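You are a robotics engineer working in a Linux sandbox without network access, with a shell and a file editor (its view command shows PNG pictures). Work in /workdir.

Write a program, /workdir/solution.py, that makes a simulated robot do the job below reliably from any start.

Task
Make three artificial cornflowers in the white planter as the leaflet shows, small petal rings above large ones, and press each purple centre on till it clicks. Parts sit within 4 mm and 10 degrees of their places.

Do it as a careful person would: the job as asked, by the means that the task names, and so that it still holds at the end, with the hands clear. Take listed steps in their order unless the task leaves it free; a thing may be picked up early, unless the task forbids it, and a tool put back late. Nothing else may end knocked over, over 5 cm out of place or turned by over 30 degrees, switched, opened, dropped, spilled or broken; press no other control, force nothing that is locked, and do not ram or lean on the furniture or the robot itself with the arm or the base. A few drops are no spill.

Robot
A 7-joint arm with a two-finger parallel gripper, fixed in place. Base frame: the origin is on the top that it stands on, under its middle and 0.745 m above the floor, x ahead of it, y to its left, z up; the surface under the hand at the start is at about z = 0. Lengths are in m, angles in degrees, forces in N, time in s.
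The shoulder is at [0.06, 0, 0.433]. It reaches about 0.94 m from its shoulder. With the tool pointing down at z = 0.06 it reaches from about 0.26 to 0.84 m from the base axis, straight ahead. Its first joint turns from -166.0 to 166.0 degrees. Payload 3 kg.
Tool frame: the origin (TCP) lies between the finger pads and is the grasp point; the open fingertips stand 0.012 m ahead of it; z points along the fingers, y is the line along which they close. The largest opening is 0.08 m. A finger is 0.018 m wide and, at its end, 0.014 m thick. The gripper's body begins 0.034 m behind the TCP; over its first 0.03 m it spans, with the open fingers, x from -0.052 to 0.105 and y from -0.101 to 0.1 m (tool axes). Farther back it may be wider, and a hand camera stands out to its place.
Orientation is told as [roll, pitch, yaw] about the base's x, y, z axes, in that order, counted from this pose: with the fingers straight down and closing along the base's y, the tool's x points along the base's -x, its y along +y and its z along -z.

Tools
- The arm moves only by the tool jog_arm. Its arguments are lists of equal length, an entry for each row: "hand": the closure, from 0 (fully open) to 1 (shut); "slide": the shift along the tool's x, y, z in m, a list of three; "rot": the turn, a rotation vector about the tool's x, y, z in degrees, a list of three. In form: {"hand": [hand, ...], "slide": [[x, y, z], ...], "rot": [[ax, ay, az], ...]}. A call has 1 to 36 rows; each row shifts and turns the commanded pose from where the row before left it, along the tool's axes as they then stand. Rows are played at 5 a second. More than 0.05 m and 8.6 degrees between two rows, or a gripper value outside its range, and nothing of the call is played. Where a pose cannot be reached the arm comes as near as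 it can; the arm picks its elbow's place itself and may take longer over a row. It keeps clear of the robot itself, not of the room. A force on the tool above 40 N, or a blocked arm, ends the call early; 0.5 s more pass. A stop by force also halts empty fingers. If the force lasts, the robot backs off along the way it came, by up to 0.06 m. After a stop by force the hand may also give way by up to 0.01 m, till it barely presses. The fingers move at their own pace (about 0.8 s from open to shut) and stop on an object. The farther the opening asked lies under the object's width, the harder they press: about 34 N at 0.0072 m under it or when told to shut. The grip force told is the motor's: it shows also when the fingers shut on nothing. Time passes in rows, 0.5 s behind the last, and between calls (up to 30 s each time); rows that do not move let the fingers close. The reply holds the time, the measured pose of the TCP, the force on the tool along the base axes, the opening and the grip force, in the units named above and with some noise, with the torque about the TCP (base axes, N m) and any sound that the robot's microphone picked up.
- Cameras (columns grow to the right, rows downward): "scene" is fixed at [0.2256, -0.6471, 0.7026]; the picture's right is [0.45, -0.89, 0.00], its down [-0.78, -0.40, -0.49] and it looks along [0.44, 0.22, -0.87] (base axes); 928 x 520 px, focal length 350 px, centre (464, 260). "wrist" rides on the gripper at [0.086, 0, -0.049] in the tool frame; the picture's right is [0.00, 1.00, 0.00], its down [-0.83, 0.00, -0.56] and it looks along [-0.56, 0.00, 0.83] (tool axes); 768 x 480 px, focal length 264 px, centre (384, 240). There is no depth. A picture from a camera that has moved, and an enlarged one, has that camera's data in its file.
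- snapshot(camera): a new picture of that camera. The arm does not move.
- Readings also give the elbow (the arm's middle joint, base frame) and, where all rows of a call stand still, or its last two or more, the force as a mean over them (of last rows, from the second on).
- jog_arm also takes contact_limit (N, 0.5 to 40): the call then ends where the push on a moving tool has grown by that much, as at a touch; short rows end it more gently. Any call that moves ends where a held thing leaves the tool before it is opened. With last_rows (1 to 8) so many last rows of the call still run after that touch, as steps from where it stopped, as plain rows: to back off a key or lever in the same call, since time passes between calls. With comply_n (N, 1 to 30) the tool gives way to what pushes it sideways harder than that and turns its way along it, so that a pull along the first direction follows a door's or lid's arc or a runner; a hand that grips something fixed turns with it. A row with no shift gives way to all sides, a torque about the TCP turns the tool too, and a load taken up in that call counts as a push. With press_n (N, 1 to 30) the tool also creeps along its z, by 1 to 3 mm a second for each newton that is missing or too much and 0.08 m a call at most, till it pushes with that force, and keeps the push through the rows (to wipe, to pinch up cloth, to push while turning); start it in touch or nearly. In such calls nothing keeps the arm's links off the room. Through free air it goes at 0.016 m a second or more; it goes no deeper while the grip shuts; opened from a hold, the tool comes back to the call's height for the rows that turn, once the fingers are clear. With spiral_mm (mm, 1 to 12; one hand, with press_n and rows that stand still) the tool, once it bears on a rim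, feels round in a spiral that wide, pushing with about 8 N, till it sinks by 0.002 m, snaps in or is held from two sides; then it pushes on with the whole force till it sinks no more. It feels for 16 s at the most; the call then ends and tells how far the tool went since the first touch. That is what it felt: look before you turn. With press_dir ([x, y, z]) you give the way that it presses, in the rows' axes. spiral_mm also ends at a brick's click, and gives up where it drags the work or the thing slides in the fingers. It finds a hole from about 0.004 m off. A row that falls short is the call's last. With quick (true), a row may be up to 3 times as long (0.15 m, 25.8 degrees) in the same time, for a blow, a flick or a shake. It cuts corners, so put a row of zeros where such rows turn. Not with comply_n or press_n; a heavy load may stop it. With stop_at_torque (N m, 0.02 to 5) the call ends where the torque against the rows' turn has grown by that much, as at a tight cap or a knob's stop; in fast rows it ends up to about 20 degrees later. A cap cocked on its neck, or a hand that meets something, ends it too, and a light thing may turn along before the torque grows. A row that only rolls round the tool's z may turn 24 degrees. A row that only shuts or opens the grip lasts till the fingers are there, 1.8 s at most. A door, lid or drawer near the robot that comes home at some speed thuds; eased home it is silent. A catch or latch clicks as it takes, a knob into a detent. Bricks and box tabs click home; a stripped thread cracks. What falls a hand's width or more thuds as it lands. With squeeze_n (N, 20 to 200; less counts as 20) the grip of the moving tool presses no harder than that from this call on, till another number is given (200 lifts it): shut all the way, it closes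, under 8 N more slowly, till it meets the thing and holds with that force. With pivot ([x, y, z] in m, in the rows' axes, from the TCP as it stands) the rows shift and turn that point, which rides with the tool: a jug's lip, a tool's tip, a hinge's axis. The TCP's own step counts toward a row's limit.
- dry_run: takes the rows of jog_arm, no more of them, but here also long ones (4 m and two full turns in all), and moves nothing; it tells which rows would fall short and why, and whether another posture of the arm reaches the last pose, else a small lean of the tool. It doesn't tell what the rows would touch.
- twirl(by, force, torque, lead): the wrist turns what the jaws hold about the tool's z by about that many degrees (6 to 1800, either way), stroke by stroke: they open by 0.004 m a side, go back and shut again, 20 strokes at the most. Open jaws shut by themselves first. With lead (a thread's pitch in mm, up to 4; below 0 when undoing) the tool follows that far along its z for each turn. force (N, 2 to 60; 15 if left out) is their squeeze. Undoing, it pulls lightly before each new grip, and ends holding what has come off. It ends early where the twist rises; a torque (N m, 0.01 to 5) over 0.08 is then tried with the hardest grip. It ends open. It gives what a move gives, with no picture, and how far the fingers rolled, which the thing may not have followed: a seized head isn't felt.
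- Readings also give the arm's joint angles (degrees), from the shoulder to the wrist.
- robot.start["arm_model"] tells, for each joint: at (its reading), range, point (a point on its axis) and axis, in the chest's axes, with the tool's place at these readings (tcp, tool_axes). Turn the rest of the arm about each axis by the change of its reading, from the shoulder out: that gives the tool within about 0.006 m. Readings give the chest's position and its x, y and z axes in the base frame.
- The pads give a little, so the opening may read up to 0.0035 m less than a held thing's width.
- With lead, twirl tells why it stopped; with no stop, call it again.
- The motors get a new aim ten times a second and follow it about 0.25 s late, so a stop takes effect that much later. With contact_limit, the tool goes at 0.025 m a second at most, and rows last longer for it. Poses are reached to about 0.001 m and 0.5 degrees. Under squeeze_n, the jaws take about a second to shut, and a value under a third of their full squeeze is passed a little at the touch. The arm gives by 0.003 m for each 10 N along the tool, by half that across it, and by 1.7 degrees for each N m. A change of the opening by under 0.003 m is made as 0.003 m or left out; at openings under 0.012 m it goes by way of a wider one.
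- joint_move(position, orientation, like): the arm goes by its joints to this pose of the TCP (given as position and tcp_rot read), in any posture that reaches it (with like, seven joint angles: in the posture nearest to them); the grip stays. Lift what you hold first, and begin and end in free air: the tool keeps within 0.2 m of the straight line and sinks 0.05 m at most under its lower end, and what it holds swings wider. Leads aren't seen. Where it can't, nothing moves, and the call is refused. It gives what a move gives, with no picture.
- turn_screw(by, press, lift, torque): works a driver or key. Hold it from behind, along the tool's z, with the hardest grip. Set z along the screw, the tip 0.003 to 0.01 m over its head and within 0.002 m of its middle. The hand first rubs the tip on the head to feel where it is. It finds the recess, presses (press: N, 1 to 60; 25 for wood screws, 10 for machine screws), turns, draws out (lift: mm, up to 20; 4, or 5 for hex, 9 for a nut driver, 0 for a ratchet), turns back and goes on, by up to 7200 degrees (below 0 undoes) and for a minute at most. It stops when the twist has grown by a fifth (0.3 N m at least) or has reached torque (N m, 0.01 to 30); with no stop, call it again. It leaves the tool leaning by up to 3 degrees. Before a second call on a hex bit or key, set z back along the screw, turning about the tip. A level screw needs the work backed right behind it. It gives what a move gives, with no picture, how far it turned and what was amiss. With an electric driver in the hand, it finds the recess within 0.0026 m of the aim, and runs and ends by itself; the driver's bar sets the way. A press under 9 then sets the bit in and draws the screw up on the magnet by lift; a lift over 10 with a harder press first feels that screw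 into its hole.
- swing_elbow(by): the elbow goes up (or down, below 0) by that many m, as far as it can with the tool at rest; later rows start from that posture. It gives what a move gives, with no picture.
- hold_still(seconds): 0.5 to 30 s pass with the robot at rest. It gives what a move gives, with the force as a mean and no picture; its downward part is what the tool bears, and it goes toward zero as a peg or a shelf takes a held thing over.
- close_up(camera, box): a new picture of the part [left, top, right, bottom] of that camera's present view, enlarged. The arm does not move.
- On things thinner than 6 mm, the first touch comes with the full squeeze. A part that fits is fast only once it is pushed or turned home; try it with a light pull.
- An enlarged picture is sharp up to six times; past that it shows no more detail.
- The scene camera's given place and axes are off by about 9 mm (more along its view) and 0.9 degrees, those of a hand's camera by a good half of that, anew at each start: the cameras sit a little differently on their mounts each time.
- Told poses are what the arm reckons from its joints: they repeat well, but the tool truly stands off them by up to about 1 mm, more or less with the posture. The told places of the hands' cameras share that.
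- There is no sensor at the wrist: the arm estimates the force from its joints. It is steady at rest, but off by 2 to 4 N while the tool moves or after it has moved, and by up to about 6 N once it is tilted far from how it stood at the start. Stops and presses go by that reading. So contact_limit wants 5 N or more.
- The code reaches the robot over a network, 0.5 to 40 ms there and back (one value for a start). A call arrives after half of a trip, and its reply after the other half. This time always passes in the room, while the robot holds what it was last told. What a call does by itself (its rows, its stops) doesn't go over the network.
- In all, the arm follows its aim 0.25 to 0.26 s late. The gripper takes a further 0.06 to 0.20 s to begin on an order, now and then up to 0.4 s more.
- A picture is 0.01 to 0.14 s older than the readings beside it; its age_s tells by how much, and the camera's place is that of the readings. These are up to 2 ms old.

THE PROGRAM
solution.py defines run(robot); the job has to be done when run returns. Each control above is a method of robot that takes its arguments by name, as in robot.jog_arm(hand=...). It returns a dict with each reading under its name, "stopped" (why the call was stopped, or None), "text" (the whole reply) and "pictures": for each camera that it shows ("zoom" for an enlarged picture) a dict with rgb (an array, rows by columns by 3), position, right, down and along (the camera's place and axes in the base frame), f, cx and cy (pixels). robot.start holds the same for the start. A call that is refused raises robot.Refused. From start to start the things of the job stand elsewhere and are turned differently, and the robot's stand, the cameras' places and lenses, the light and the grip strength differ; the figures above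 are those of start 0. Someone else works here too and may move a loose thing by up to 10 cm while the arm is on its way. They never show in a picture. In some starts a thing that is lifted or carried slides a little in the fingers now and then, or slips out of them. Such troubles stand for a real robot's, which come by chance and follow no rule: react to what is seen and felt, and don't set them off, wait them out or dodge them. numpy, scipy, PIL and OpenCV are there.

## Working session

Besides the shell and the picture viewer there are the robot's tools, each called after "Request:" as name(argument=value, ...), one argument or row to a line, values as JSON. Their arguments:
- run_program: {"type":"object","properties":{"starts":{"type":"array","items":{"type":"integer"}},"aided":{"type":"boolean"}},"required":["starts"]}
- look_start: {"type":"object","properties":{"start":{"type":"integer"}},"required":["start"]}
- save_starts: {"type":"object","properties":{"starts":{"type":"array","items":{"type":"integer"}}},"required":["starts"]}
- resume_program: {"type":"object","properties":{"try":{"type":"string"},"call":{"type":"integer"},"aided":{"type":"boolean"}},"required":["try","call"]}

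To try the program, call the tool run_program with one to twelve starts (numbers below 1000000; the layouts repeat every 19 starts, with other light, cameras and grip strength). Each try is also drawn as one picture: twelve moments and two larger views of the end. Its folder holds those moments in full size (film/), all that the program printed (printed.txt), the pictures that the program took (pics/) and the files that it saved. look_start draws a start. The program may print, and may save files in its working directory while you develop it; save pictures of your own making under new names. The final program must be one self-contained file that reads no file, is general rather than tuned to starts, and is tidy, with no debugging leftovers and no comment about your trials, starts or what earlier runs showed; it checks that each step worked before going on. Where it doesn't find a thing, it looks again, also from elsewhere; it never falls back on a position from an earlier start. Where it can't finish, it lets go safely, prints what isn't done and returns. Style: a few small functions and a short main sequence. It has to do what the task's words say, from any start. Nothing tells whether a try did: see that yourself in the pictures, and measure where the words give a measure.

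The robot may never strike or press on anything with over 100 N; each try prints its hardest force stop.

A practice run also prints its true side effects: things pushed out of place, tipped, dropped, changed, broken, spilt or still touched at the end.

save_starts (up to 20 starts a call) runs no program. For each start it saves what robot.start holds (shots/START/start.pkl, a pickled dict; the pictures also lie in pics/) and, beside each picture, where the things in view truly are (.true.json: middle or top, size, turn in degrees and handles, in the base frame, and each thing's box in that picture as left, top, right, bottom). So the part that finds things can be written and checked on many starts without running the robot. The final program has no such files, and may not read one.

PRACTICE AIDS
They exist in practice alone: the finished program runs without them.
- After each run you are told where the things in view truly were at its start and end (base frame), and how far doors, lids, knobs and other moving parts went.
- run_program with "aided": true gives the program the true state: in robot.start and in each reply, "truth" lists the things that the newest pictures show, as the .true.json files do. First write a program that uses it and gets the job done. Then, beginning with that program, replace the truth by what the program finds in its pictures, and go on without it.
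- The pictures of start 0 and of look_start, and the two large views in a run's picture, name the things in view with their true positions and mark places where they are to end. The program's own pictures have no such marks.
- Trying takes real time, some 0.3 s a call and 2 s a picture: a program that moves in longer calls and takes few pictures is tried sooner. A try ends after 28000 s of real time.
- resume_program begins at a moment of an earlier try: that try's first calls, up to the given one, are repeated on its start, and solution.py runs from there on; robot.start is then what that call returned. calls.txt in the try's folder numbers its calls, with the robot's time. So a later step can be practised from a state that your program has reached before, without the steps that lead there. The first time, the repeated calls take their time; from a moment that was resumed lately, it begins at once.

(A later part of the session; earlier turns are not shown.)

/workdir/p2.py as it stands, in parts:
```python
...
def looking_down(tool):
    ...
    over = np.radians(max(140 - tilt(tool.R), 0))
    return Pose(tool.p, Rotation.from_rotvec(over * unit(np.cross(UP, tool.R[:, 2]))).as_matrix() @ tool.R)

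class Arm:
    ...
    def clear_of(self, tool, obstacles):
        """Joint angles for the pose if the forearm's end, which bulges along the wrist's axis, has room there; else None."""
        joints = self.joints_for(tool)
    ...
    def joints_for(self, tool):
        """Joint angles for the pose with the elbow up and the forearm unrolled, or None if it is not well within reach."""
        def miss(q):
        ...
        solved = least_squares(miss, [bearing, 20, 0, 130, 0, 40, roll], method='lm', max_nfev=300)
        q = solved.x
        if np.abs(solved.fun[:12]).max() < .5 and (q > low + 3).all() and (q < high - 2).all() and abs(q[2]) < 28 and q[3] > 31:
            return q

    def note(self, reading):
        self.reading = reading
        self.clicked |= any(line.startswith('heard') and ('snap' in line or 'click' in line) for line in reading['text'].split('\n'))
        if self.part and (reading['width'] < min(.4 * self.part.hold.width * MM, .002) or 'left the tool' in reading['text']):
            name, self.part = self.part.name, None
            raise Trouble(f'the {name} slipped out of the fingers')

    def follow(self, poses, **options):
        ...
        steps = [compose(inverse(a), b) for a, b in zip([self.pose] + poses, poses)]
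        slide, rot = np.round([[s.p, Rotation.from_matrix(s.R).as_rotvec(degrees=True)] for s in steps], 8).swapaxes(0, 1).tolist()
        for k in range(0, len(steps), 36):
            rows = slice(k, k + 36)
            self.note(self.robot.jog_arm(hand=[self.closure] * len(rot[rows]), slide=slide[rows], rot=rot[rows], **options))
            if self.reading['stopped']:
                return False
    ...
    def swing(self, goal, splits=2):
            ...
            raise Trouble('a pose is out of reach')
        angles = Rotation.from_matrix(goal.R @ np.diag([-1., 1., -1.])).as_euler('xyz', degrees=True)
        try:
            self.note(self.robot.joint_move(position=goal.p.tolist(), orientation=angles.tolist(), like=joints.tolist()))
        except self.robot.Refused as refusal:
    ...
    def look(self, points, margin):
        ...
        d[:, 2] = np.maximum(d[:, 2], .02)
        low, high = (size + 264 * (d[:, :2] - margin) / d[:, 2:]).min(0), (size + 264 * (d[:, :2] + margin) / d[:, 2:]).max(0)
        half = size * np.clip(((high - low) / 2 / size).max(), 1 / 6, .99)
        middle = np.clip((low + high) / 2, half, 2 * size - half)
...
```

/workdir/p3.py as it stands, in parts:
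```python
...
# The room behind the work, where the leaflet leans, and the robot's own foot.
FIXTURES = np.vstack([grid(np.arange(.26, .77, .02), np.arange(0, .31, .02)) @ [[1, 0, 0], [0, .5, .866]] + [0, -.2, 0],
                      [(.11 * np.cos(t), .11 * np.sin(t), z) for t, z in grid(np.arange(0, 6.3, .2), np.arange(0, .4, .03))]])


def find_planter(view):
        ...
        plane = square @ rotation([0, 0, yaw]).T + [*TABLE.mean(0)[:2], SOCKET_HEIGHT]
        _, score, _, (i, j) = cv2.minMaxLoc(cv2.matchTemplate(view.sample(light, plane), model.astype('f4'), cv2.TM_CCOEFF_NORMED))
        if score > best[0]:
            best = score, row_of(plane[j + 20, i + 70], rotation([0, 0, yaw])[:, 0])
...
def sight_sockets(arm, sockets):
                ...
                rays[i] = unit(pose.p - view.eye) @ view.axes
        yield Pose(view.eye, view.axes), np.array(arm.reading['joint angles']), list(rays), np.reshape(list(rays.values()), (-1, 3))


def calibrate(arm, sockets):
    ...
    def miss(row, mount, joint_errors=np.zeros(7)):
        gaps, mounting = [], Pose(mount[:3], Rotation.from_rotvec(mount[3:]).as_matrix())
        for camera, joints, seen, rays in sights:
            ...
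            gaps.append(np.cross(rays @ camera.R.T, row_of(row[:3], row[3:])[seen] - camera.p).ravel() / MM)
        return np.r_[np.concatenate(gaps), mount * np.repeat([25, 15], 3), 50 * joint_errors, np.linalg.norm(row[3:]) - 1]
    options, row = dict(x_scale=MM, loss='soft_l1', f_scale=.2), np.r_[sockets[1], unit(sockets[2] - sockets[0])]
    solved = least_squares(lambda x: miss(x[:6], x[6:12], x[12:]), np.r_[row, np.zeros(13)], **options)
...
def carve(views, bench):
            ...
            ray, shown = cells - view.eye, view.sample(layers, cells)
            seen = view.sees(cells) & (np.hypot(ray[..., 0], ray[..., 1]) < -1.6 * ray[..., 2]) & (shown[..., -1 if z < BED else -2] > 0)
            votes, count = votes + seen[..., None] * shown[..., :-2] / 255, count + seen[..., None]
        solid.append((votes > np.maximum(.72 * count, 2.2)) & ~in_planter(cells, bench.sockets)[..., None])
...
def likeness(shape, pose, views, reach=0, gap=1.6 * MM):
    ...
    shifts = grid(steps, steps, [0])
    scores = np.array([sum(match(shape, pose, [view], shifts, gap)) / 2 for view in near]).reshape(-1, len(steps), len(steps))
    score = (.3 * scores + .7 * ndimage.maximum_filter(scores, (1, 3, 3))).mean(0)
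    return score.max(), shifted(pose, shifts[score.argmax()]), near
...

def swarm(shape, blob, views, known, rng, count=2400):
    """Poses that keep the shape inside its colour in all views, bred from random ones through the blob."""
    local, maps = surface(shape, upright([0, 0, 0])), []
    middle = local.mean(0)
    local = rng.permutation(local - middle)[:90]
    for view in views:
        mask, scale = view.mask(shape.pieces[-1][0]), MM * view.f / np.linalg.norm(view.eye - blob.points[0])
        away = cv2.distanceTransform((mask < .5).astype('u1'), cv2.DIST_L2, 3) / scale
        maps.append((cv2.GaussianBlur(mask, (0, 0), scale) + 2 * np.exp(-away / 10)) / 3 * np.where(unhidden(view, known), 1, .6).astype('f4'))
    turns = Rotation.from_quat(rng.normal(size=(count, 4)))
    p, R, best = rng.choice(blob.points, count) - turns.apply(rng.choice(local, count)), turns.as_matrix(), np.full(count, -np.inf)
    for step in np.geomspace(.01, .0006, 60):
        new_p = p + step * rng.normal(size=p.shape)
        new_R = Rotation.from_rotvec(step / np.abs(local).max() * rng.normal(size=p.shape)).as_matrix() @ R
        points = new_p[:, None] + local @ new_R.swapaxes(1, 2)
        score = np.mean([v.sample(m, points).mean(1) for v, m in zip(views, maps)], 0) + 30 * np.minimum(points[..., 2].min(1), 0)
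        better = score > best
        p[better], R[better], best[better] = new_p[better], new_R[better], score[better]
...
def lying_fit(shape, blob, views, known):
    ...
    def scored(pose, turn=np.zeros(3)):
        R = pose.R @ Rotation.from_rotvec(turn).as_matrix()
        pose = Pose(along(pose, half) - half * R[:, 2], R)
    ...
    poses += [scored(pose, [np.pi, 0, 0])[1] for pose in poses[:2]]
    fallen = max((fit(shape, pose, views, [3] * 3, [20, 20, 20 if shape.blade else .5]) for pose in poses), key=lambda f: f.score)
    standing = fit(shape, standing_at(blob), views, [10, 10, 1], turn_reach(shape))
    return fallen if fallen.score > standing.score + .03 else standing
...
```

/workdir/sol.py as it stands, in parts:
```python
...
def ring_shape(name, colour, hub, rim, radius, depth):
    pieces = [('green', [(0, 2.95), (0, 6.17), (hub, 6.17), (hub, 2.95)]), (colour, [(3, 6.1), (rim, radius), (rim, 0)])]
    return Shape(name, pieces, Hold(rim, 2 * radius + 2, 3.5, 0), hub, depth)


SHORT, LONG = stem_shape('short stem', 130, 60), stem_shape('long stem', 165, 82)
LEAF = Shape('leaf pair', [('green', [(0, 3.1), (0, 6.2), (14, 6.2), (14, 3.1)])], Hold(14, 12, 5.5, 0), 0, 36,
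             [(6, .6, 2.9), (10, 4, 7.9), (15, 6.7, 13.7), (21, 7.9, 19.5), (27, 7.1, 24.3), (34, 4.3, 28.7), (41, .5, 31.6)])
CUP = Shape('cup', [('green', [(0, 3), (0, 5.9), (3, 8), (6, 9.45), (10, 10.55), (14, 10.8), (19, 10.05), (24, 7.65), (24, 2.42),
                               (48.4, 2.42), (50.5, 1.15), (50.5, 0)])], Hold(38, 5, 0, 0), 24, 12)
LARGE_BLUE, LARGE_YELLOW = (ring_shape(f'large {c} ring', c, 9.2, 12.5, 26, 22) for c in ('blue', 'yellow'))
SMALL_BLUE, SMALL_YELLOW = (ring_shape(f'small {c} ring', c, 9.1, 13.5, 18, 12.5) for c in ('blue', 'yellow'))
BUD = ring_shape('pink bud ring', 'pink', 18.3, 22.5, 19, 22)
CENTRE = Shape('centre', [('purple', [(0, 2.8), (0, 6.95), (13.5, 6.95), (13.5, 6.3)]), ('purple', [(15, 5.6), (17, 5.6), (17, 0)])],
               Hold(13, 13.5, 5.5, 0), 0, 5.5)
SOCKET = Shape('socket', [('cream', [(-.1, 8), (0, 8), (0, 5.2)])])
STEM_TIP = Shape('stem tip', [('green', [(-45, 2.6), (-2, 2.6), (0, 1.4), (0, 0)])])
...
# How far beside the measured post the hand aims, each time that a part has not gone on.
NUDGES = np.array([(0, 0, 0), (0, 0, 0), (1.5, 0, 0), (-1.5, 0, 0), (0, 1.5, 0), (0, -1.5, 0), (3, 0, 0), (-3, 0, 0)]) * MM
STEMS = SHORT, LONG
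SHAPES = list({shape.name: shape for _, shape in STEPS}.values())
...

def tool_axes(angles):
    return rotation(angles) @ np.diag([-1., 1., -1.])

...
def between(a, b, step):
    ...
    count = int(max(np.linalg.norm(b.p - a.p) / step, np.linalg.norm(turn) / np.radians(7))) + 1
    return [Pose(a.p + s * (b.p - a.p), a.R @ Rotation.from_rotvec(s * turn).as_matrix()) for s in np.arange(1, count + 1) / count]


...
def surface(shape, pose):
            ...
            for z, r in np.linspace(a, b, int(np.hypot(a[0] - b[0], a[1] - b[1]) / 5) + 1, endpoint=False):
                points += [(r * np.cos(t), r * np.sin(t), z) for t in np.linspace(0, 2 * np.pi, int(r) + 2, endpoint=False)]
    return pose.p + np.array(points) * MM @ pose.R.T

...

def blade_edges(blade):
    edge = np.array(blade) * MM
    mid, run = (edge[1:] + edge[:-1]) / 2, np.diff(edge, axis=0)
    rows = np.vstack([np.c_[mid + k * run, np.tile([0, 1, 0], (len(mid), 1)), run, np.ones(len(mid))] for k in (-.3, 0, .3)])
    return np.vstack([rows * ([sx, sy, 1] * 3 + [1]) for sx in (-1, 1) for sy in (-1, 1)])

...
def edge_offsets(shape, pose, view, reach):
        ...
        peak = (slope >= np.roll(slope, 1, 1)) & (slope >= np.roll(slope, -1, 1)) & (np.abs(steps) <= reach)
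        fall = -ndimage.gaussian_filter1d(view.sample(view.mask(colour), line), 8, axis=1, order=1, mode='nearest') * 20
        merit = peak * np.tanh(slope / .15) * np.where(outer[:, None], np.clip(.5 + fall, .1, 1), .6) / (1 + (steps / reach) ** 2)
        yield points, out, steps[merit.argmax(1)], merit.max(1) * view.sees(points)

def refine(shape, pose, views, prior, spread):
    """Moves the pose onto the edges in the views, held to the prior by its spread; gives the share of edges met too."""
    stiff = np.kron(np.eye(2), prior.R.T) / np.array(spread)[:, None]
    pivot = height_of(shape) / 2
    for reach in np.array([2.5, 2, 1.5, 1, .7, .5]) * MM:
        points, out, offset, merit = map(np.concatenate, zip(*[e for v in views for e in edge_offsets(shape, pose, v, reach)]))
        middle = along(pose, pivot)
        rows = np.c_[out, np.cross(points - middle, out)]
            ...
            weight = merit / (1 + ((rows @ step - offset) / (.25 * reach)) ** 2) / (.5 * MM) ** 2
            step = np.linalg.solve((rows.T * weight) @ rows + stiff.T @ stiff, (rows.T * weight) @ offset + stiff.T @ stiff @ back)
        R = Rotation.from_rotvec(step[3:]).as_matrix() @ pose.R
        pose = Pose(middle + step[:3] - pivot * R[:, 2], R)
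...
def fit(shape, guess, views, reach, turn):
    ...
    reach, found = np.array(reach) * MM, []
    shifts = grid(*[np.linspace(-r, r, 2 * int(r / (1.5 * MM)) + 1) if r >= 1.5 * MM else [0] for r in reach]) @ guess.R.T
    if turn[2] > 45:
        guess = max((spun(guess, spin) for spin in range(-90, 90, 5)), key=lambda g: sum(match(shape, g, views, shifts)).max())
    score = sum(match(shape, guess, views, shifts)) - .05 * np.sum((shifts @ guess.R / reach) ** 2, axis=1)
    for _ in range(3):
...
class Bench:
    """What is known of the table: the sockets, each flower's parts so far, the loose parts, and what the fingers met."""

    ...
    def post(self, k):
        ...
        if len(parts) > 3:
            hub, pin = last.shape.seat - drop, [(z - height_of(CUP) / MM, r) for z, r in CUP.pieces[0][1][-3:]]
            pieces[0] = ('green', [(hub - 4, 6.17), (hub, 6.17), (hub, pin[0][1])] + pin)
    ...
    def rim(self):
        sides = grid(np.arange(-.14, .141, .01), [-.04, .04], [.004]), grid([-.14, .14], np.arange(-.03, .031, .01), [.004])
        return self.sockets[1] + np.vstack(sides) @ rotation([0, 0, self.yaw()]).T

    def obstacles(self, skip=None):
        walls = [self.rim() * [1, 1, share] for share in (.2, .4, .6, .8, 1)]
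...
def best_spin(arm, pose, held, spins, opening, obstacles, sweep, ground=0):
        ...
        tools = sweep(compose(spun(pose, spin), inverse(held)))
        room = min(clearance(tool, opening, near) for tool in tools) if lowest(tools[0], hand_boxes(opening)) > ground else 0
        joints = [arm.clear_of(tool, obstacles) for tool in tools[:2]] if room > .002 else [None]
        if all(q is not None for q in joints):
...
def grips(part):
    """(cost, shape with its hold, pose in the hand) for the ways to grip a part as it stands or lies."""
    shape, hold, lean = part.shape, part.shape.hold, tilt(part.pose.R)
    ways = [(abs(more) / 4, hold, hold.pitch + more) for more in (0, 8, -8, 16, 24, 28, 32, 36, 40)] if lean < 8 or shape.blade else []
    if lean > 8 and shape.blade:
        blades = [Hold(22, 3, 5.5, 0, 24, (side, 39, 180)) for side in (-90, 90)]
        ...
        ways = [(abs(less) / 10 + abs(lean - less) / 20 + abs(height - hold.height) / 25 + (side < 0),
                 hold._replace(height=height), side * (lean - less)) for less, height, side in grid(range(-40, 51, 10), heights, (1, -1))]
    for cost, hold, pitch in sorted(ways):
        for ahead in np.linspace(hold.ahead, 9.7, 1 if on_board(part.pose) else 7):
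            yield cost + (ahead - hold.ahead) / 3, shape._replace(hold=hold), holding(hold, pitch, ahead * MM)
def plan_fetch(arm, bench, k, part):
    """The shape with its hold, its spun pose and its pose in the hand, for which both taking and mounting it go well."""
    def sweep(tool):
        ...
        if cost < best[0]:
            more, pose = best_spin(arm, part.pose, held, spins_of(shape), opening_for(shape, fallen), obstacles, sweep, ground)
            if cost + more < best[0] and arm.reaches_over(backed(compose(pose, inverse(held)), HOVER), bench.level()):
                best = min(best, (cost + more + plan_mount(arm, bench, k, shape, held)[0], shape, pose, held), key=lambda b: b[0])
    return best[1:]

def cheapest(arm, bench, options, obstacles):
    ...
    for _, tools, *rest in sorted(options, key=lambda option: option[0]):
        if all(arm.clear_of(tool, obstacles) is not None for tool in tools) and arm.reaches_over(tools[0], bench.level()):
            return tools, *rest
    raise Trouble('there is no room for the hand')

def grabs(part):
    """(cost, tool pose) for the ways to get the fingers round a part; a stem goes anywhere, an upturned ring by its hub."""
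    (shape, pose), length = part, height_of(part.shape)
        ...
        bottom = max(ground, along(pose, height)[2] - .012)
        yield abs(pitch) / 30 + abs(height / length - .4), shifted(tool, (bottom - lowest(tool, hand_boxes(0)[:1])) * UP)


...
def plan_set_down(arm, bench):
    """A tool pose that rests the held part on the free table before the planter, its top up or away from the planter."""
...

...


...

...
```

```bash
cd /workdir && cp sol.py bak/sol_pre.py && cat > ed1.py <<'EOF'
def sub(f,a,b):
    s=open(f).read(); assert s.count(a)==1,(f,a,s.count(a)); open(f,'w').write(s.replace(a,b))
f='p1.py'
sub(f,'''    pieces = [('green', [(0, 2.95), (0, 6.17), (hub, 6.17), (hub, 2.95)]), (colour, [(3, 6.1), (rim, radius), (rim, 0)])]
''','''    pieces = [('green', [(0, 2.95), (0, 6.17), (hub, 6.17), (hub, 2.95)]),
              (colour, [(3, 6.1), (rim, radius), (rim, 0)])]
''')
sub(f,'''LEAF = Shape('leaf pair', [('green', [(0, 3.1), (0, 6.2), (14, 6.2), (14, 3.1)])], Hold(14, 12, 5.5, 0), 0, 36,
             [(6, .6, 2.9), (10, 4, 7.9), (15, 6.7, 13.7), (21, 7.9, 19.5), (27, 7.1, 24.3), (34, 4.3, 28.7), (41, .5, 31.6)])
CUP = Shape('cup', [('green', [(0, 3), (0, 5.9), (3, 8), (6, 9.45), (10, 10.55), (14, 10.8), (19, 10.05), (24, 7.65), (24, 2.42),
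                               (48.4, 2.42), (50.5, 1.15), (50.5, 0)])], Hold(38, 5, 0, 0), 24, 12)
''','''BLADE = [(6, .6, 2.9), (10, 4, 7.9), (15, 6.7, 13.7), (21, 7.9, 19.5), (27, 7.1, 24.3), (34, 4.3, 28.7), (41, .5, 31.6)]
LEAF = Shape('leaf pair', [('green', [(0, 3.1), (0, 6.2), (14, 6.2), (14, 3.1)])], Hold(14, 12, 5.5, 0), 0, 36, BLADE)
BULB = [(0, 3), (0, 5.9), (3, 8), (6, 9.45), (10, 10.55), (14, 10.8), (19, 10.05), (24, 7.65), (24, 2.42)]
PIN = [(48.4, 2.42), (50.5, 1.15), (50.5, 0)]
CUP = Shape('cup', [('green', BULB + PIN)], Hold(38, 5, 0, 0), 24, 12)
''')
sub(f,'''CENTRE = Shape('centre', [('purple', [(0, 2.8), (0, 6.95), (13.5, 6.95), (13.5, 6.3)]), ('purple', [(15, 5.6), (17, 5.6), (17, 0)])],
               Hold(13, 13.5, 5.5, 0), 0, 5.5)
''','''CENTRE = Shape('centre', [('purple', [(0, 2.8), (0, 6.95), (13.5, 6.95), (13.5, 6.3)]),
                          ('purple', [(15, 5.6), (17, 5.6), (17, 0)])], Hold(13, 13.5, 5.5, 0), 0, 5.5)
''')
sub(f,'''NUDGES = np.array([(0, 0, 0), (0, 0, 0), (1.5, 0, 0), (-1.5, 0, 0), (0, 1.5, 0), (0, -1.5, 0), (3, 0, 0), (-3, 0, 0)]) * MM
''','''NUDGES = MM * np.array([(0, 0, 0), (0, 0, 0), (1.5, 0, 0), (-1.5, 0, 0),
                        (0, 1.5, 0), (0, -1.5, 0), (3, 0, 0), (-3, 0, 0)])
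''')
sub(f,'''    return [Pose(a.p + s * (b.p - a.p), a.R @ Rotation.from_rotvec(s * turn).as_matrix()) for s in np.arange(1, count + 1) / count]
''','''    return [Pose(a.p + s * (b.p - a.p), a.R @ turned_by(s * turn)) for s in np.arange(1, count + 1) / count]
''')
sub(f,'''def tool_axes(angles):
''','''def turned_by(vector):
    return Rotation.from_rotvec(vector).as_matrix()


def tool_axes(angles):
''')
sub(f,'''                points += [(r * np.cos(t), r * np.sin(t), z) for t in np.linspace(0, 2 * np.pi, int(r) + 2, endpoint=False)]
''','''                angles = np.linspace(0, 2 * np.pi, int(r) + 2, endpoint=False)
                points += [(r * np.cos(t), r * np.sin(t), z) for t in angles]
''')
sub(f,'''    mid, run = (edge[1:] + edge[:-1]) / 2, np.diff(edge, axis=0)
    rows = np.vstack([np.c_[mid + k * run, np.tile([0, 1, 0], (len(mid), 1)), run, np.ones(len(mid))] for k in (-.3, 0, .3)])
''','''    rows = np.array([[*(a + share * (b - a)), 0, 1, 0, *(b - a), 1]
                     for share in (.2, .5, .8) for a, b in zip(edge, edge[1:])])
''')
sub(f,'''def blade_edges(blade):
''','''def blade_edges(blade):
    """The same rows for both edges of both leaf blades."""
''')
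sub(f,'''        fall = -ndimage.gaussian_filter1d(view.sample(view.mask(colour), line), 8, axis=1, order=1, mode='nearest') * 20
        merit = peak * np.tanh(slope / .15) * np.where(outer[:, None], np.clip(.5 + fall, .1, 1), .6) / (1 + (steps / reach) ** 2)
''','''        fall = -20 * ndimage.gaussian_filter1d(view.sample(view.mask(colour), line), 8, axis=1, order=1, mode='nearest')
        belief = np.where(outer[:, None], np.clip(.5 + fall, .1, 1), .6) / (1 + (steps / reach) ** 2)
        merit = peak * np.tanh(slope / .15) * belief
''')
sub(f,'''    stiff = np.kron(np.eye(2), prior.R.T) / np.array(spread)[:, None]
    pivot = height_of(shape) / 2
''','''    spring = np.kron(np.eye(2), prior.R.T) / np.array(spread)[:, None]
    stiff, pivot = spring.T @ spring, height_of(shape) / 2
''')
sub(f,'''        points, out, offset, merit = map(np.concatenate, zip(*[e for v in views for e in edge_offsets(shape, pose, v, reach)]))
''','''        edges = [edge for view in views for edge in edge_offsets(shape, pose, view, reach)]
        points, out, offset, merit = map(np.concatenate, zip(*edges))
''')
sub(f,'''(rows.T * weight) @ rows + stiff.T @ stiff, (rows.T * weight) @ offset + stiff.T @ stiff @ back)''','''(rows.T * weight) @ rows + stiff, (rows.T * weight) @ offset + stiff @ back)''')
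sub(f,'''    shifts = grid(*[np.linspace(-r, r, 2 * int(r / (1.5 * MM)) + 1) if r >= 1.5 * MM else [0] for r in reach]) @ guess.R.T
    if turn[2] > 45:
        guess = max((spun(guess, spin) for spin in range(-90, 90, 5)), key=lambda g: sum(match(shape, g, views, shifts)).max())
''','''    steps = [np.linspace(-r, r, 2 * int(r / (1.5 * MM)) + 1) if r >= 1.5 * MM else [0] for r in reach]
    shifts = grid(*steps) @ guess.R.T
    if turn[2] > 45:
        spins = [spun(guess, spin) for spin in range(-90, 90, 5)]
        guess = max(spins, key=lambda pose: sum(match(shape, pose, views, shifts)).max())
''')
f='p2.py'
sub(f,'''"""Joint angles for the pose if the forearm's end, which bulges along the wrist's axis, has room there; else None."""''','''"""Joint angles for the pose if the forearm's end, which bulges along the wrist's axis, has room; else None."""''')
sub(f,'''"""Joint angles for the pose with the elbow up and the forearm unrolled, or None if it is not well within reach."""''','''"""Joint angles for the pose with the elbow up and the forearm unrolled; None unless well within reach."""''')
sub(f,'''        q = solved.x
        if np.abs(solved.fun[:12]).max() < .5 and (q > low + 3).all() and (q < high - 2).all() and abs(q[2]) < 28 and q[3] > 31:
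''','''        q, reached = solved.x, np.abs(solved.fun[:12]).max() < .5
        if reached and (q > low + 3).all() and (q < high - 2).all() and abs(q[2]) < 28 and q[3] > 31:
''')
sub(f,'''        self.reading = reading
        self.clicked |= any(line.startswith('heard') and ('snap' in line or 'click' in line) for line in reading['text'].split('\\n'))
        if self.part and (reading['width'] < min(.4 * self.part.hold.width * MM, .002) or 'left the tool' in reading['text']):
''','''        """Takes in a reply: listens for a click, and notices when the held part is gone."""
        self.reading, text = reading, reading['text']
        sounds = [line for line in text.split('\\n') if line.startswith('heard')]
        self.clicked |= any('snap' in sound or 'click' in sound for sound in sounds)
        if self.part and (reading['width'] < min(.4 * self.part.hold.width * MM, .002) or 'left the tool' in text):
''')
sub(f,'''        slide, rot = np.round([[s.p, Rotation.from_matrix(s.R).as_rotvec(degrees=True)] for s in steps], 8).swapaxes(0, 1).tolist()
        for k in range(0, len(steps), 36):
            rows = slice(k, k + 36)
            self.note(self.robot.jog_arm(hand=[self.closure] * len(rot[rows]), slide=slide[rows], rot=rot[rows], **options))
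''','''        rows = np.round([[step.p, Rotation.from_matrix(step.R).as_rotvec(degrees=True)] for step in steps], 8)
        for first in range(0, len(rows), 36):
            slide, rot = rows[first:first + 36].swapaxes(0, 1).tolist()
            self.note(self.robot.jog_arm(hand=[self.closure] * len(rot), slide=slide, rot=rot, **options))
''')
sub(f,'''        angles = Rotation.from_matrix(goal.R @ np.diag([-1., 1., -1.])).as_euler('xyz', degrees=True)
''','''        angles = Rotation.from_matrix(goal.R @ np.diag([-1., 1., -1.])).as_euler('xyz', degrees=True).tolist()
''')
sub(f,'orientation=angles.tolist(),','orientation=angles,')
sub(f,'''        low, high = (size + 264 * (d[:, :2] - margin) / d[:, 2:]).min(0), (size + 264 * (d[:, :2] + margin) / d[:, 2:]).max(0)
''','''        corners = np.vstack([size + 264 * (d[:, :2] + side * margin) / d[:, 2:] for side in (-1, 1)])
        low, high = corners.min(0), corners.max(0)
''')
f='p3.py'
sub(f,'''FIXTURES = np.vstack([grid(np.arange(.26, .77, .02), np.arange(0, .31, .02)) @ [[1, 0, 0], [0, .5, .866]] + [0, -.2, 0],
                      [(.11 * np.cos(t), .11 * np.sin(t), z) for t, z in grid(np.arange(0, 6.3, .2), np.arange(0, .4, .03))]])
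''','''BACK = grid(np.arange(.26, .77, .02), np.arange(0, .31, .02)) @ [[1, 0, 0], [0, .5, .866]] + [0, -.2, 0]
FOOT = [(.11 * np.cos(t), .11 * np.sin(t), z) for t, z in grid(np.arange(0, 6.3, .2), np.arange(0, .4, .03))]
FIXTURES = np.vstack([BACK, FOOT])
''')
sub(f,'''        _, score, _, (i, j) = cv2.minMaxLoc(cv2.matchTemplate(view.sample(light, plane), model.astype('f4'), cv2.TM_CCOEFF_NORMED))
''','''        scores = cv2.matchTemplate(view.sample(light, plane), model.astype('f4'), cv2.TM_CCOEFF_NORMED)
        _, score, _, (i, j) = cv2.minMaxLoc(scores)
''')
sub(f,'''        yield Pose(view.eye, view.axes), np.array(arm.reading['joint angles']), list(rays), np.reshape(list(rays.values()), (-1, 3))
''','''        joints = np.array(arm.reading['joint angles'])
        yield Pose(view.eye, view.axes), joints, list(rays), np.reshape(list(rays.values()), (-1, 3))
''')
sub(f,'''        return np.r_[np.concatenate(gaps), mount * np.repeat([25, 15], 3), 50 * joint_errors, np.linalg.norm(row[3:]) - 1]
''','''        return np.hstack(gaps + [25 * mount[:3], 15 * mount[3:], 50 * joint_errors, np.linalg.norm(row[3:]) - 1])
''')
sub(f,'''            seen = view.sees(cells) & (np.hypot(ray[..., 0], ray[..., 1]) < -1.6 * ray[..., 2]) & (shown[..., -1 if z < BED else -2] > 0)
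''','''            steep = np.hypot(ray[..., 0], ray[..., 1]) < -1.6 * ray[..., 2]
            seen = view.sees(cells) & steep & (shown[..., -1 if z < BED else -2] > 0)
''')
sub(f,'''    scores = np.array([sum(match(shape, pose, [view], shifts, gap)) / 2 for view in near]).reshape(-1, len(steps), len(steps))
''','''    scores = np.array([sum(match(shape, pose, [view], shifts, gap)).reshape(len(steps), -1) / 2 for view in near])
''')
sub(f,'''def swarm(shape, blob, views, known, rng, count=2400):
    """Poses that keep the shape inside its colour in all views, bred from random ones through the blob."""
    local, maps = surface(shape, upright([0, 0, 0])), []
    middle = local.mean(0)
    local = rng.permutation(local - middle)[:90]
    for view in views:
        mask, scale = view.mask(shape.pieces[-1][0]), MM * view.f / np.linalg.norm(view.eye - blob.points[0])
        away = cv2.distanceTransform((mask < .5).astype('u1'), cv2.DIST_L2, 3) / scale
        maps.append((cv2.GaussianBlur(mask, (0, 0), scale) + 2 * np.exp(-away / 10)) / 3 * np.where(unhidden(view, known), 1, .6).astype('f4'))
    turns = Rotation.from_quat(rng.normal(size=(count, 4)))
    p, R, best = rng.choice(blob.points, count) - turns.apply(rng.choice(local, count)), turns.as_matrix(), np.full(count, -np.inf)
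''','''def nearness(view, blob, known):
    """An image that is 1 on the blob's colour and falls off round it; it counts for less where known parts are."""
    mask, scale = view.mask(blob.colour), MM * view.f / np.linalg.norm(view.eye - blob.points[0])
    away = cv2.distanceTransform((mask < .5).astype('u1'), cv2.DIST_L2, 3) / scale
    weight = np.where(unhidden(view, known), 1, .6).astype('f4')
    return weight * (cv2.GaussianBlur(mask, (0, 0), scale) + 2 * np.exp(-away / 10)) / 3


def swarm(shape, blob, views, known, rng, count=2400):
    """Poses that keep the shape inside its colour in all views, bred from random ones through the blob."""
    local, maps = surface(shape, upright([0, 0, 0])), [nearness(view, blob, known) for view in views]
    middle = local.mean(0)
    local = rng.permutation(local - middle)[:90]
    turns, best = Rotation.from_quat(rng.normal(size=(count, 4))), np.full(count, -np.inf)
    p, R = rng.choice(blob.points, count) - turns.apply(rng.choice(local, count)), turns.as_matrix()
''')
sub(f,'''        score = np.mean([v.sample(m, points).mean(1) for v, m in zip(views, maps)], 0) + 30 * np.minimum(points[..., 2].min(1), 0)
''','''        sunk = np.maximum(-points[..., 2].min(1), 0)
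        score = np.mean([view.sample(image, points).mean(1) for view, image in zip(views, maps)], 0) - 30 * sunk
''')
sub(f,'''    fallen = max((fit(shape, pose, views, [3] * 3, [20, 20, 20 if shape.blade else .5]) for pose in poses), key=lambda f: f.score)
''','''    fits = [fit(shape, pose, views, [3] * 3, [20, 20, 20 if shape.blade else .5]) for pose in poses]
    fallen = max(fits, key=lambda f: f.score)
''')
f='p4.py'
sub(f,'''"""What is known of the table: the sockets, each flower's parts so far, the loose parts, and what the fingers met."""''','''"""What is known of the table: the sockets, each flower's parts so far, the loose parts, what the fingers met."""''')
sub(f,'''[(z - height_of(CUP) / MM, r) for z, r in CUP.pieces[0][1][-3:]]''','''[(z - height_of(CUP) / MM, r) for z, r in PIN]''')
sub(f,'''        sides = grid(np.arange(-.14, .141, .01), [-.04, .04], [.004]), grid([-.14, .14], np.arange(-.03, .031, .01), [.004])
        return self.sockets[1] + np.vstack(sides) @ rotation([0, 0, self.yaw()]).T
''','''        sides = grid(np.arange(-.14, .141, .01), [-.04, .04], [.004])
        ends = grid([-.14, .14], np.arange(-.03, .031, .01), [.004])
        return self.sockets[1] + np.vstack([sides, ends]) @ rotation([0, 0, self.yaw()]).T
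''')
sub(f,'''        room = min(clearance(tool, opening, near) for tool in tools) if lowest(tools[0], hand_boxes(opening)) > ground else 0
''','''        if lowest(tools[0], hand_boxes(opening)) <= ground:
            continue
        room = min(clearance(tool, opening, near) for tool in tools)
''')
sub(f,'''    shape, hold, lean = part.shape, part.shape.hold, tilt(part.pose.R)
    ways = [(abs(more) / 4, hold, hold.pitch + more) for more in (0, 8, -8, 16, 24, 28, 32, 36, 40)] if lean < 8 or shape.blade else []
''','''    shape, hold, lean = part.shape, part.shape.hold, tilt(part.pose.R)
    ways = [(abs(more) / 4, hold, hold.pitch + more) for more in (0, 8, -8, 16, 24, 28, 32, 36, 40)]
''')
sub(f,'''                 hold._replace(height=height), side * (lean - less)) for less, height, side in grid(range(-40, 51, 10), heights, (1, -1))]
''','''                 hold._replace(height=height), side * (lean - less))
                for less, height, side in grid(range(-40, 51, 10), heights, (1, -1))]
''')
sub(f,'''"""The shape with its hold, its spun pose and its pose in the hand, for which both taking and mounting it go well."""''','''"""The shape with its hold, its spun pose and its pose in the hand, for which taking and mounting both go well."""''')
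sub(f,'''            more, pose = best_spin(arm, part.pose, held, spins_of(shape), opening_for(shape, fallen), obstacles, sweep, ground)
''','''            opening = opening_for(shape, fallen)
            more, pose = best_spin(arm, part.pose, held, spins_of(shape), opening, obstacles, sweep, ground)
''')
sub(f,'''                best = min(best, (cost + more + plan_mount(arm, bench, k, shape, held)[0], shape, pose, held), key=lambda b: b[0])
''','''                more += plan_mount(arm, bench, k, shape, held)[0]
                best = min(best, (cost + more, shape, pose, held), key=lambda option: option[0])
''')
sub(f,'''        if all(arm.clear_of(tool, obstacles) is not None for tool in tools) and arm.reaches_over(tools[0], bench.level()):
            return tools, *rest
''','''        clear = all(arm.clear_of(tool, obstacles) is not None for tool in tools)
        if clear and arm.reaches_over(tools[0], bench.level()):
            return tools, *rest
''')
sub(f,'''"""(cost, tool pose) for the ways to get the fingers round a part; a stem goes anywhere, an upturned ring by its hub."""''','''"""(cost, tool pose) for the ways to get the fingers round a part: a stem anywhere, an upturned ring by its hub."""''')
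sub(f,'''        yield abs(pitch) / 30 + abs(height / length - .4), shifted(tool, (bottom - lowest(tool, hand_boxes(0)[:1])) * UP)
''','''        tool = shifted(tool, (bottom - lowest(tool, hand_boxes(0)[:1])) * UP)
        yield abs(pitch) / 30 + abs(height / length - .4), tool
''')
sub(f,'''"""A tool pose that rests the held part on the free table before the planter, its top up or away from the planter."""''','''"""A tool pose that rests the held part on the free table before the planter, its top up or away from it."""''')
sub(f,'''        end = backed(Pose(goal.p + goal.R @ [side * .029, 0, .023] - .04 * push, tool_axes([0, pitch, heading(-push) + swing])), .012)
''','''        blade = goal.p + goal.R @ [side * .029, 0, .023]
        end = backed(Pose(blade - .04 * push, tool_axes([0, pitch, heading(-push) + swing])), .012)
''')
sub(f,'''    guess, hold = compose(arm.pose, arm.held), arm.part.hold
    view = arm.look(surface(arm.part, guess), .018)
    reach, turn = ([4, 2, 9], [5, 8, .5]) if hold.width > 20 else ([5] * 3, [8] * 3) if hold.out else ([1.4, 1, 21], [2, 4, .5])
''','''    guess, (reach, turn) = compose(arm.pose, arm.held), play_of(arm.part.hold)
    view = arm.look(surface(arm.part, guess), .018)
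''')
sub(f,'''def check_hold(arm):
''','''def play_of(hold):
    """How far (mm) a part may slide and (degrees) turn in the fingers when held by its petals, a blade or a shaft."""
    if hold.width > 20:
        return [4, 2, 9], [5, 8, .5]
    return ([5] * 3, [8] * 3) if hold.out else ([1.4, 1, 21], [2, 4, .5])


def check_hold(arm):
''')
sub(f,'''    arm.travel(facing(arm.above(Pose(seat.p, arm.pose.R if near else tool_axes([0, 0, bench.yaw() + 90])), level), seat.p), level)
''','''    stand = Pose(seat.p, arm.pose.R if near else tool_axes([0, 0, bench.yaw() + 90]))
    arm.travel(facing(arm.above(stand, level), seat.p), level)
''')
sub(f,'''    pose, held = seated(arm, bench, k, CENTRE, len(bench.stacks[k]) - 1), holding(CENTRE.hold, 0, CENTRE.hold.ahead * MM)
''','''    pose = seated(arm, bench, k, CENTRE, len(bench.stacks[k]) - 1)
''')
sub(f,'''        tool = tool_on_flower(arm, bench, k, along(pose, .013) - .013 * UP, held)
''','''        held = holding(CENTRE.hold, 0, CENTRE.hold.ahead * MM)
        tool = tool_on_flower(arm, bench, k, along(pose, .013) - .013 * UP, held)
''')
sub(f,'''        except Trouble as trouble:
            print(f'{task}: {trouble}.')
    print(f'Not done: {task}, and what depends on it.')
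    return False
''','''        except (Trouble, arm.robot.Refused) as trouble:
            print(f'{task}: {trouble}.')
    print(f'Not done: {task}.')
    return False
''')
sub(f,'''def run(robot):
    arm, bench = Arm(robot), Bench()
    if persist(arm, bench, 'Finding the parts', look_round) and assemble(arm, bench, STALKS) and assemble(arm, bench, HEADS):
        for k in range(3):
            persist(arm, bench, f'Checking flower {k + 1}', straighten, k)
    persist(arm, bench, 'Clearing the hand', leave)
''','''def report(bench):
    for k, stack in enumerate(bench.stacks):
        lacking = [shape.name for flower, shape in STEPS if flower == k][len(stack):]
        print(f'Flower {k + 1} still lacks: {", ".join(lacking)}.' if lacking else f'Flower {k + 1} is complete.')


def run(robot):
    arm, bench = Arm(robot), Bench()
    found = persist(arm, bench, 'Finding the parts', look_round)
    if found and assemble(arm, bench, STALKS) and assemble(arm, bench, HEADS):
        for k in range(3):
            persist(arm, bench, f'Checking flower {k + 1}', straighten, k)
    persist(arm, bench, 'Clearing the hand', leave)
    report(bench)
''')
import re
for f in ('p1.py','p2.py','p3.py','p4.py'):
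    s=open(f).read()
    for a,b in [('Rotation.from_rotvec(mount[3:]).as_matrix()','turned_by(mount[3:])'),('Rotation.from_rotvec(step[3:]).as_matrix()','turned_by(step[3:])'),
      ('Rotation.from_rotvec(over * unit(np.cross(UP, tool.R[:, 2]))).as_matrix()','turned_by(over * unit(np.cross(UP, tool.R[:, 2])))'),
      ('Rotation.from_rotvec(step / np.abs(local).max() * rng.normal(size=p.shape)).as_matrix()','turned_by(step / np.abs(local).max() * rng.normal(size=p.shape))'),
      ('Rotation.from_rotvec(turn).as_matrix()','turned_by(turn)')]: s=s.replace(a,b)
    open(f,'w').write(s)
EOF
python3 ed1.py && bash mk.sh && awk 'length>120{print FILENAME":"FNR": "$0}' p?.py; grep -n "from_rotvec" sol.py
cat > t41.py <<'EOF'
# regression: old against new module
import sys,importlib.util,pickle,numpy as np,cv2,glob
def load(f):
    sp=importlib.util.spec_from_file_location('m',f); m=importlib.util.module_from_spec(sp); sp.loader.exec_module(m); return m
out=[]
for f in ('bak/sol_pre.py','sol.py'):
    m=load(f); r='024_start62'; res=[]
    def L(n):
        c=pickle.load(open(f'runs/{r}/{n:03d}.pkl','rb')); c['rgb']=cv2.imdecode(c['png'],1); return m.View(c,c['mount'])
    with open(f'runs/{r}/fits.pk','rb') as g:
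        i=0
        while True:
            try: d=pickle.load(g)
            except EOFError: break
            i+=1
            if i%9==0:
                x=m.fit(m.Shape(*d['shape']),m.Pose(*d['guess']),[L(n) for n in d['n']],d['reach'],d['turn']); res+=[*x.pose.p,x.score]
    d=pickle.load(open(f'runs/{r}/lying.pk','rb')); S={s.name:s for s in m.SHAPES}
    x=m.lying_fit(S[d['shape']],m.Blob(*d['blob']),[L(n) for n in d['n']],[]); res+=[*x.pose.p,x.score]
    class R: start=pickle.load(open('shots/0/start.pkl','rb'))
    arm=m.Arm(R); b=m.Bench(); b.sockets,P=pickle.load(open('v/bench_016_start37.pk','rb')); b.parts=[m.Part(S[n],m.Pose(*p)) for n,p in P]
    for k,sh in m.STEPS:
        part,g,pose,held=m.choose(arm,b,k,sh); res+=[*m.compose(pose,m.inverse(held)).p]; b.remove(part); b.stacks[k].append(sh)
    res+=[*m.plan_push(arm,b,1,m.spun(b.seat(1,1,m.LEAF),15),b.seat(1,1,m.LEAF))[-1].p]
    out.append(np.array(res))
print(len(out[0]),np.abs(out[0]-out[1]).max())
EOF
time python3 t41.py; for r in 024_start60 024_start65; do python3 t30.py $r; done
```

```text
1311 sol.py
91:    return Rotation.from_rotvec(vector).as_matrix()
378:        for R, point in zip(Rotation.from_rotvec(turns, degrees=True).as_matrix(), np.array(self.model['point'])):
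024_start60 6s 14s dS [0.  0.  0.1] z 54.9 17 [] [0.56, 0.56, 0.59, 0.59] err 2.0 [3690, 19]
024_start65 6s 15s dS [0.1 0.  0. ] z 54.4 17 [] [0.6, 0.61, 0.61, 0.61] err 3.1 [7468, 37]Traceback (most recent call last):
  File "/workdir/t41.py", line 18, in <module>
    d=pickle.load(open(f'runs/{r}/lying.pk','rb')); S={s.name:s for s in m.SHAPES}
                  ~~~~^^^^^^^^^^^^^^^^^^^^^^^^^^^
FileNotFoundError: [Errno 2] No such file or directory: 'runs/024_start62/lying.pk'

real	0m11.072s
user	0m11.296s
sys	0m0.393s
```

```bash
cd /workdir && ls runs/024_start6*/lying.pk; sed -i "s/r='024_start62'/r='024_start63'/" t41.py && time python3 t41.py
```

```text
ls: cannot access 'runs/024_start6*/lying.pk': No such file or directory
Traceback (most recent call last):
  File "/workdir/t41.py", line 18, in <module>
    d=pickle.load(open(f'runs/{r}/lying.pk','rb')); S={s.name:s for s in m.SHAPES}
                  ~~~~^^^^^^^^^^^^^^^^^^^^^^^^^^^
FileNotFoundError: [Errno 2] No such file or directory: 'runs/024_start63/lying.pk'

real	0m13.411s
user	0m13.137s
sys	0m0.725s
```

```bash
cd /workdir && ls runs/02*/lying.pk | tail -5; bash tr.sh 024_start63 160 | head; ls runs/024_start63 | grep -v pkl
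```

```text
runs/022_start50/lying.pk
runs/022_start51/lying.pk
runs/022_start52/lying.pk
runs/022_start53/lying.pk
runs/024_start56/lying.pk
 survey 15s 17 missing [] []
== 1 cup t=588.7
 ! t=617.7 p=[0.1349, -0.4203, 0.0756] r=[0.0, 0.0, -35.5] w=0.0 ['stopped in row 8: the held thing left the tool']
 X the cup slipped out of the fingers.
 survey 8s 10 missing [] []
== 2 centre t=1316.6
 straight 0
 straight 1
 straight 2
mem 363
calls.txt
film
film.png
fits.pk
pics
printed.txt
solution.py
```

```bash
cd /workdir && sed -i "s/    d=pickle.load(open(f'runs\/{r}\/lying.pk'/    r='024_start56'; d=pickle.load(open(f'runs\/{r}\/lying.pk'/" t41.py && time python3 t41.py
```

```text
154 1.7588763778775274e-11
real	1m17.668s
user	1m18.678s
sys	0m0.856s
```

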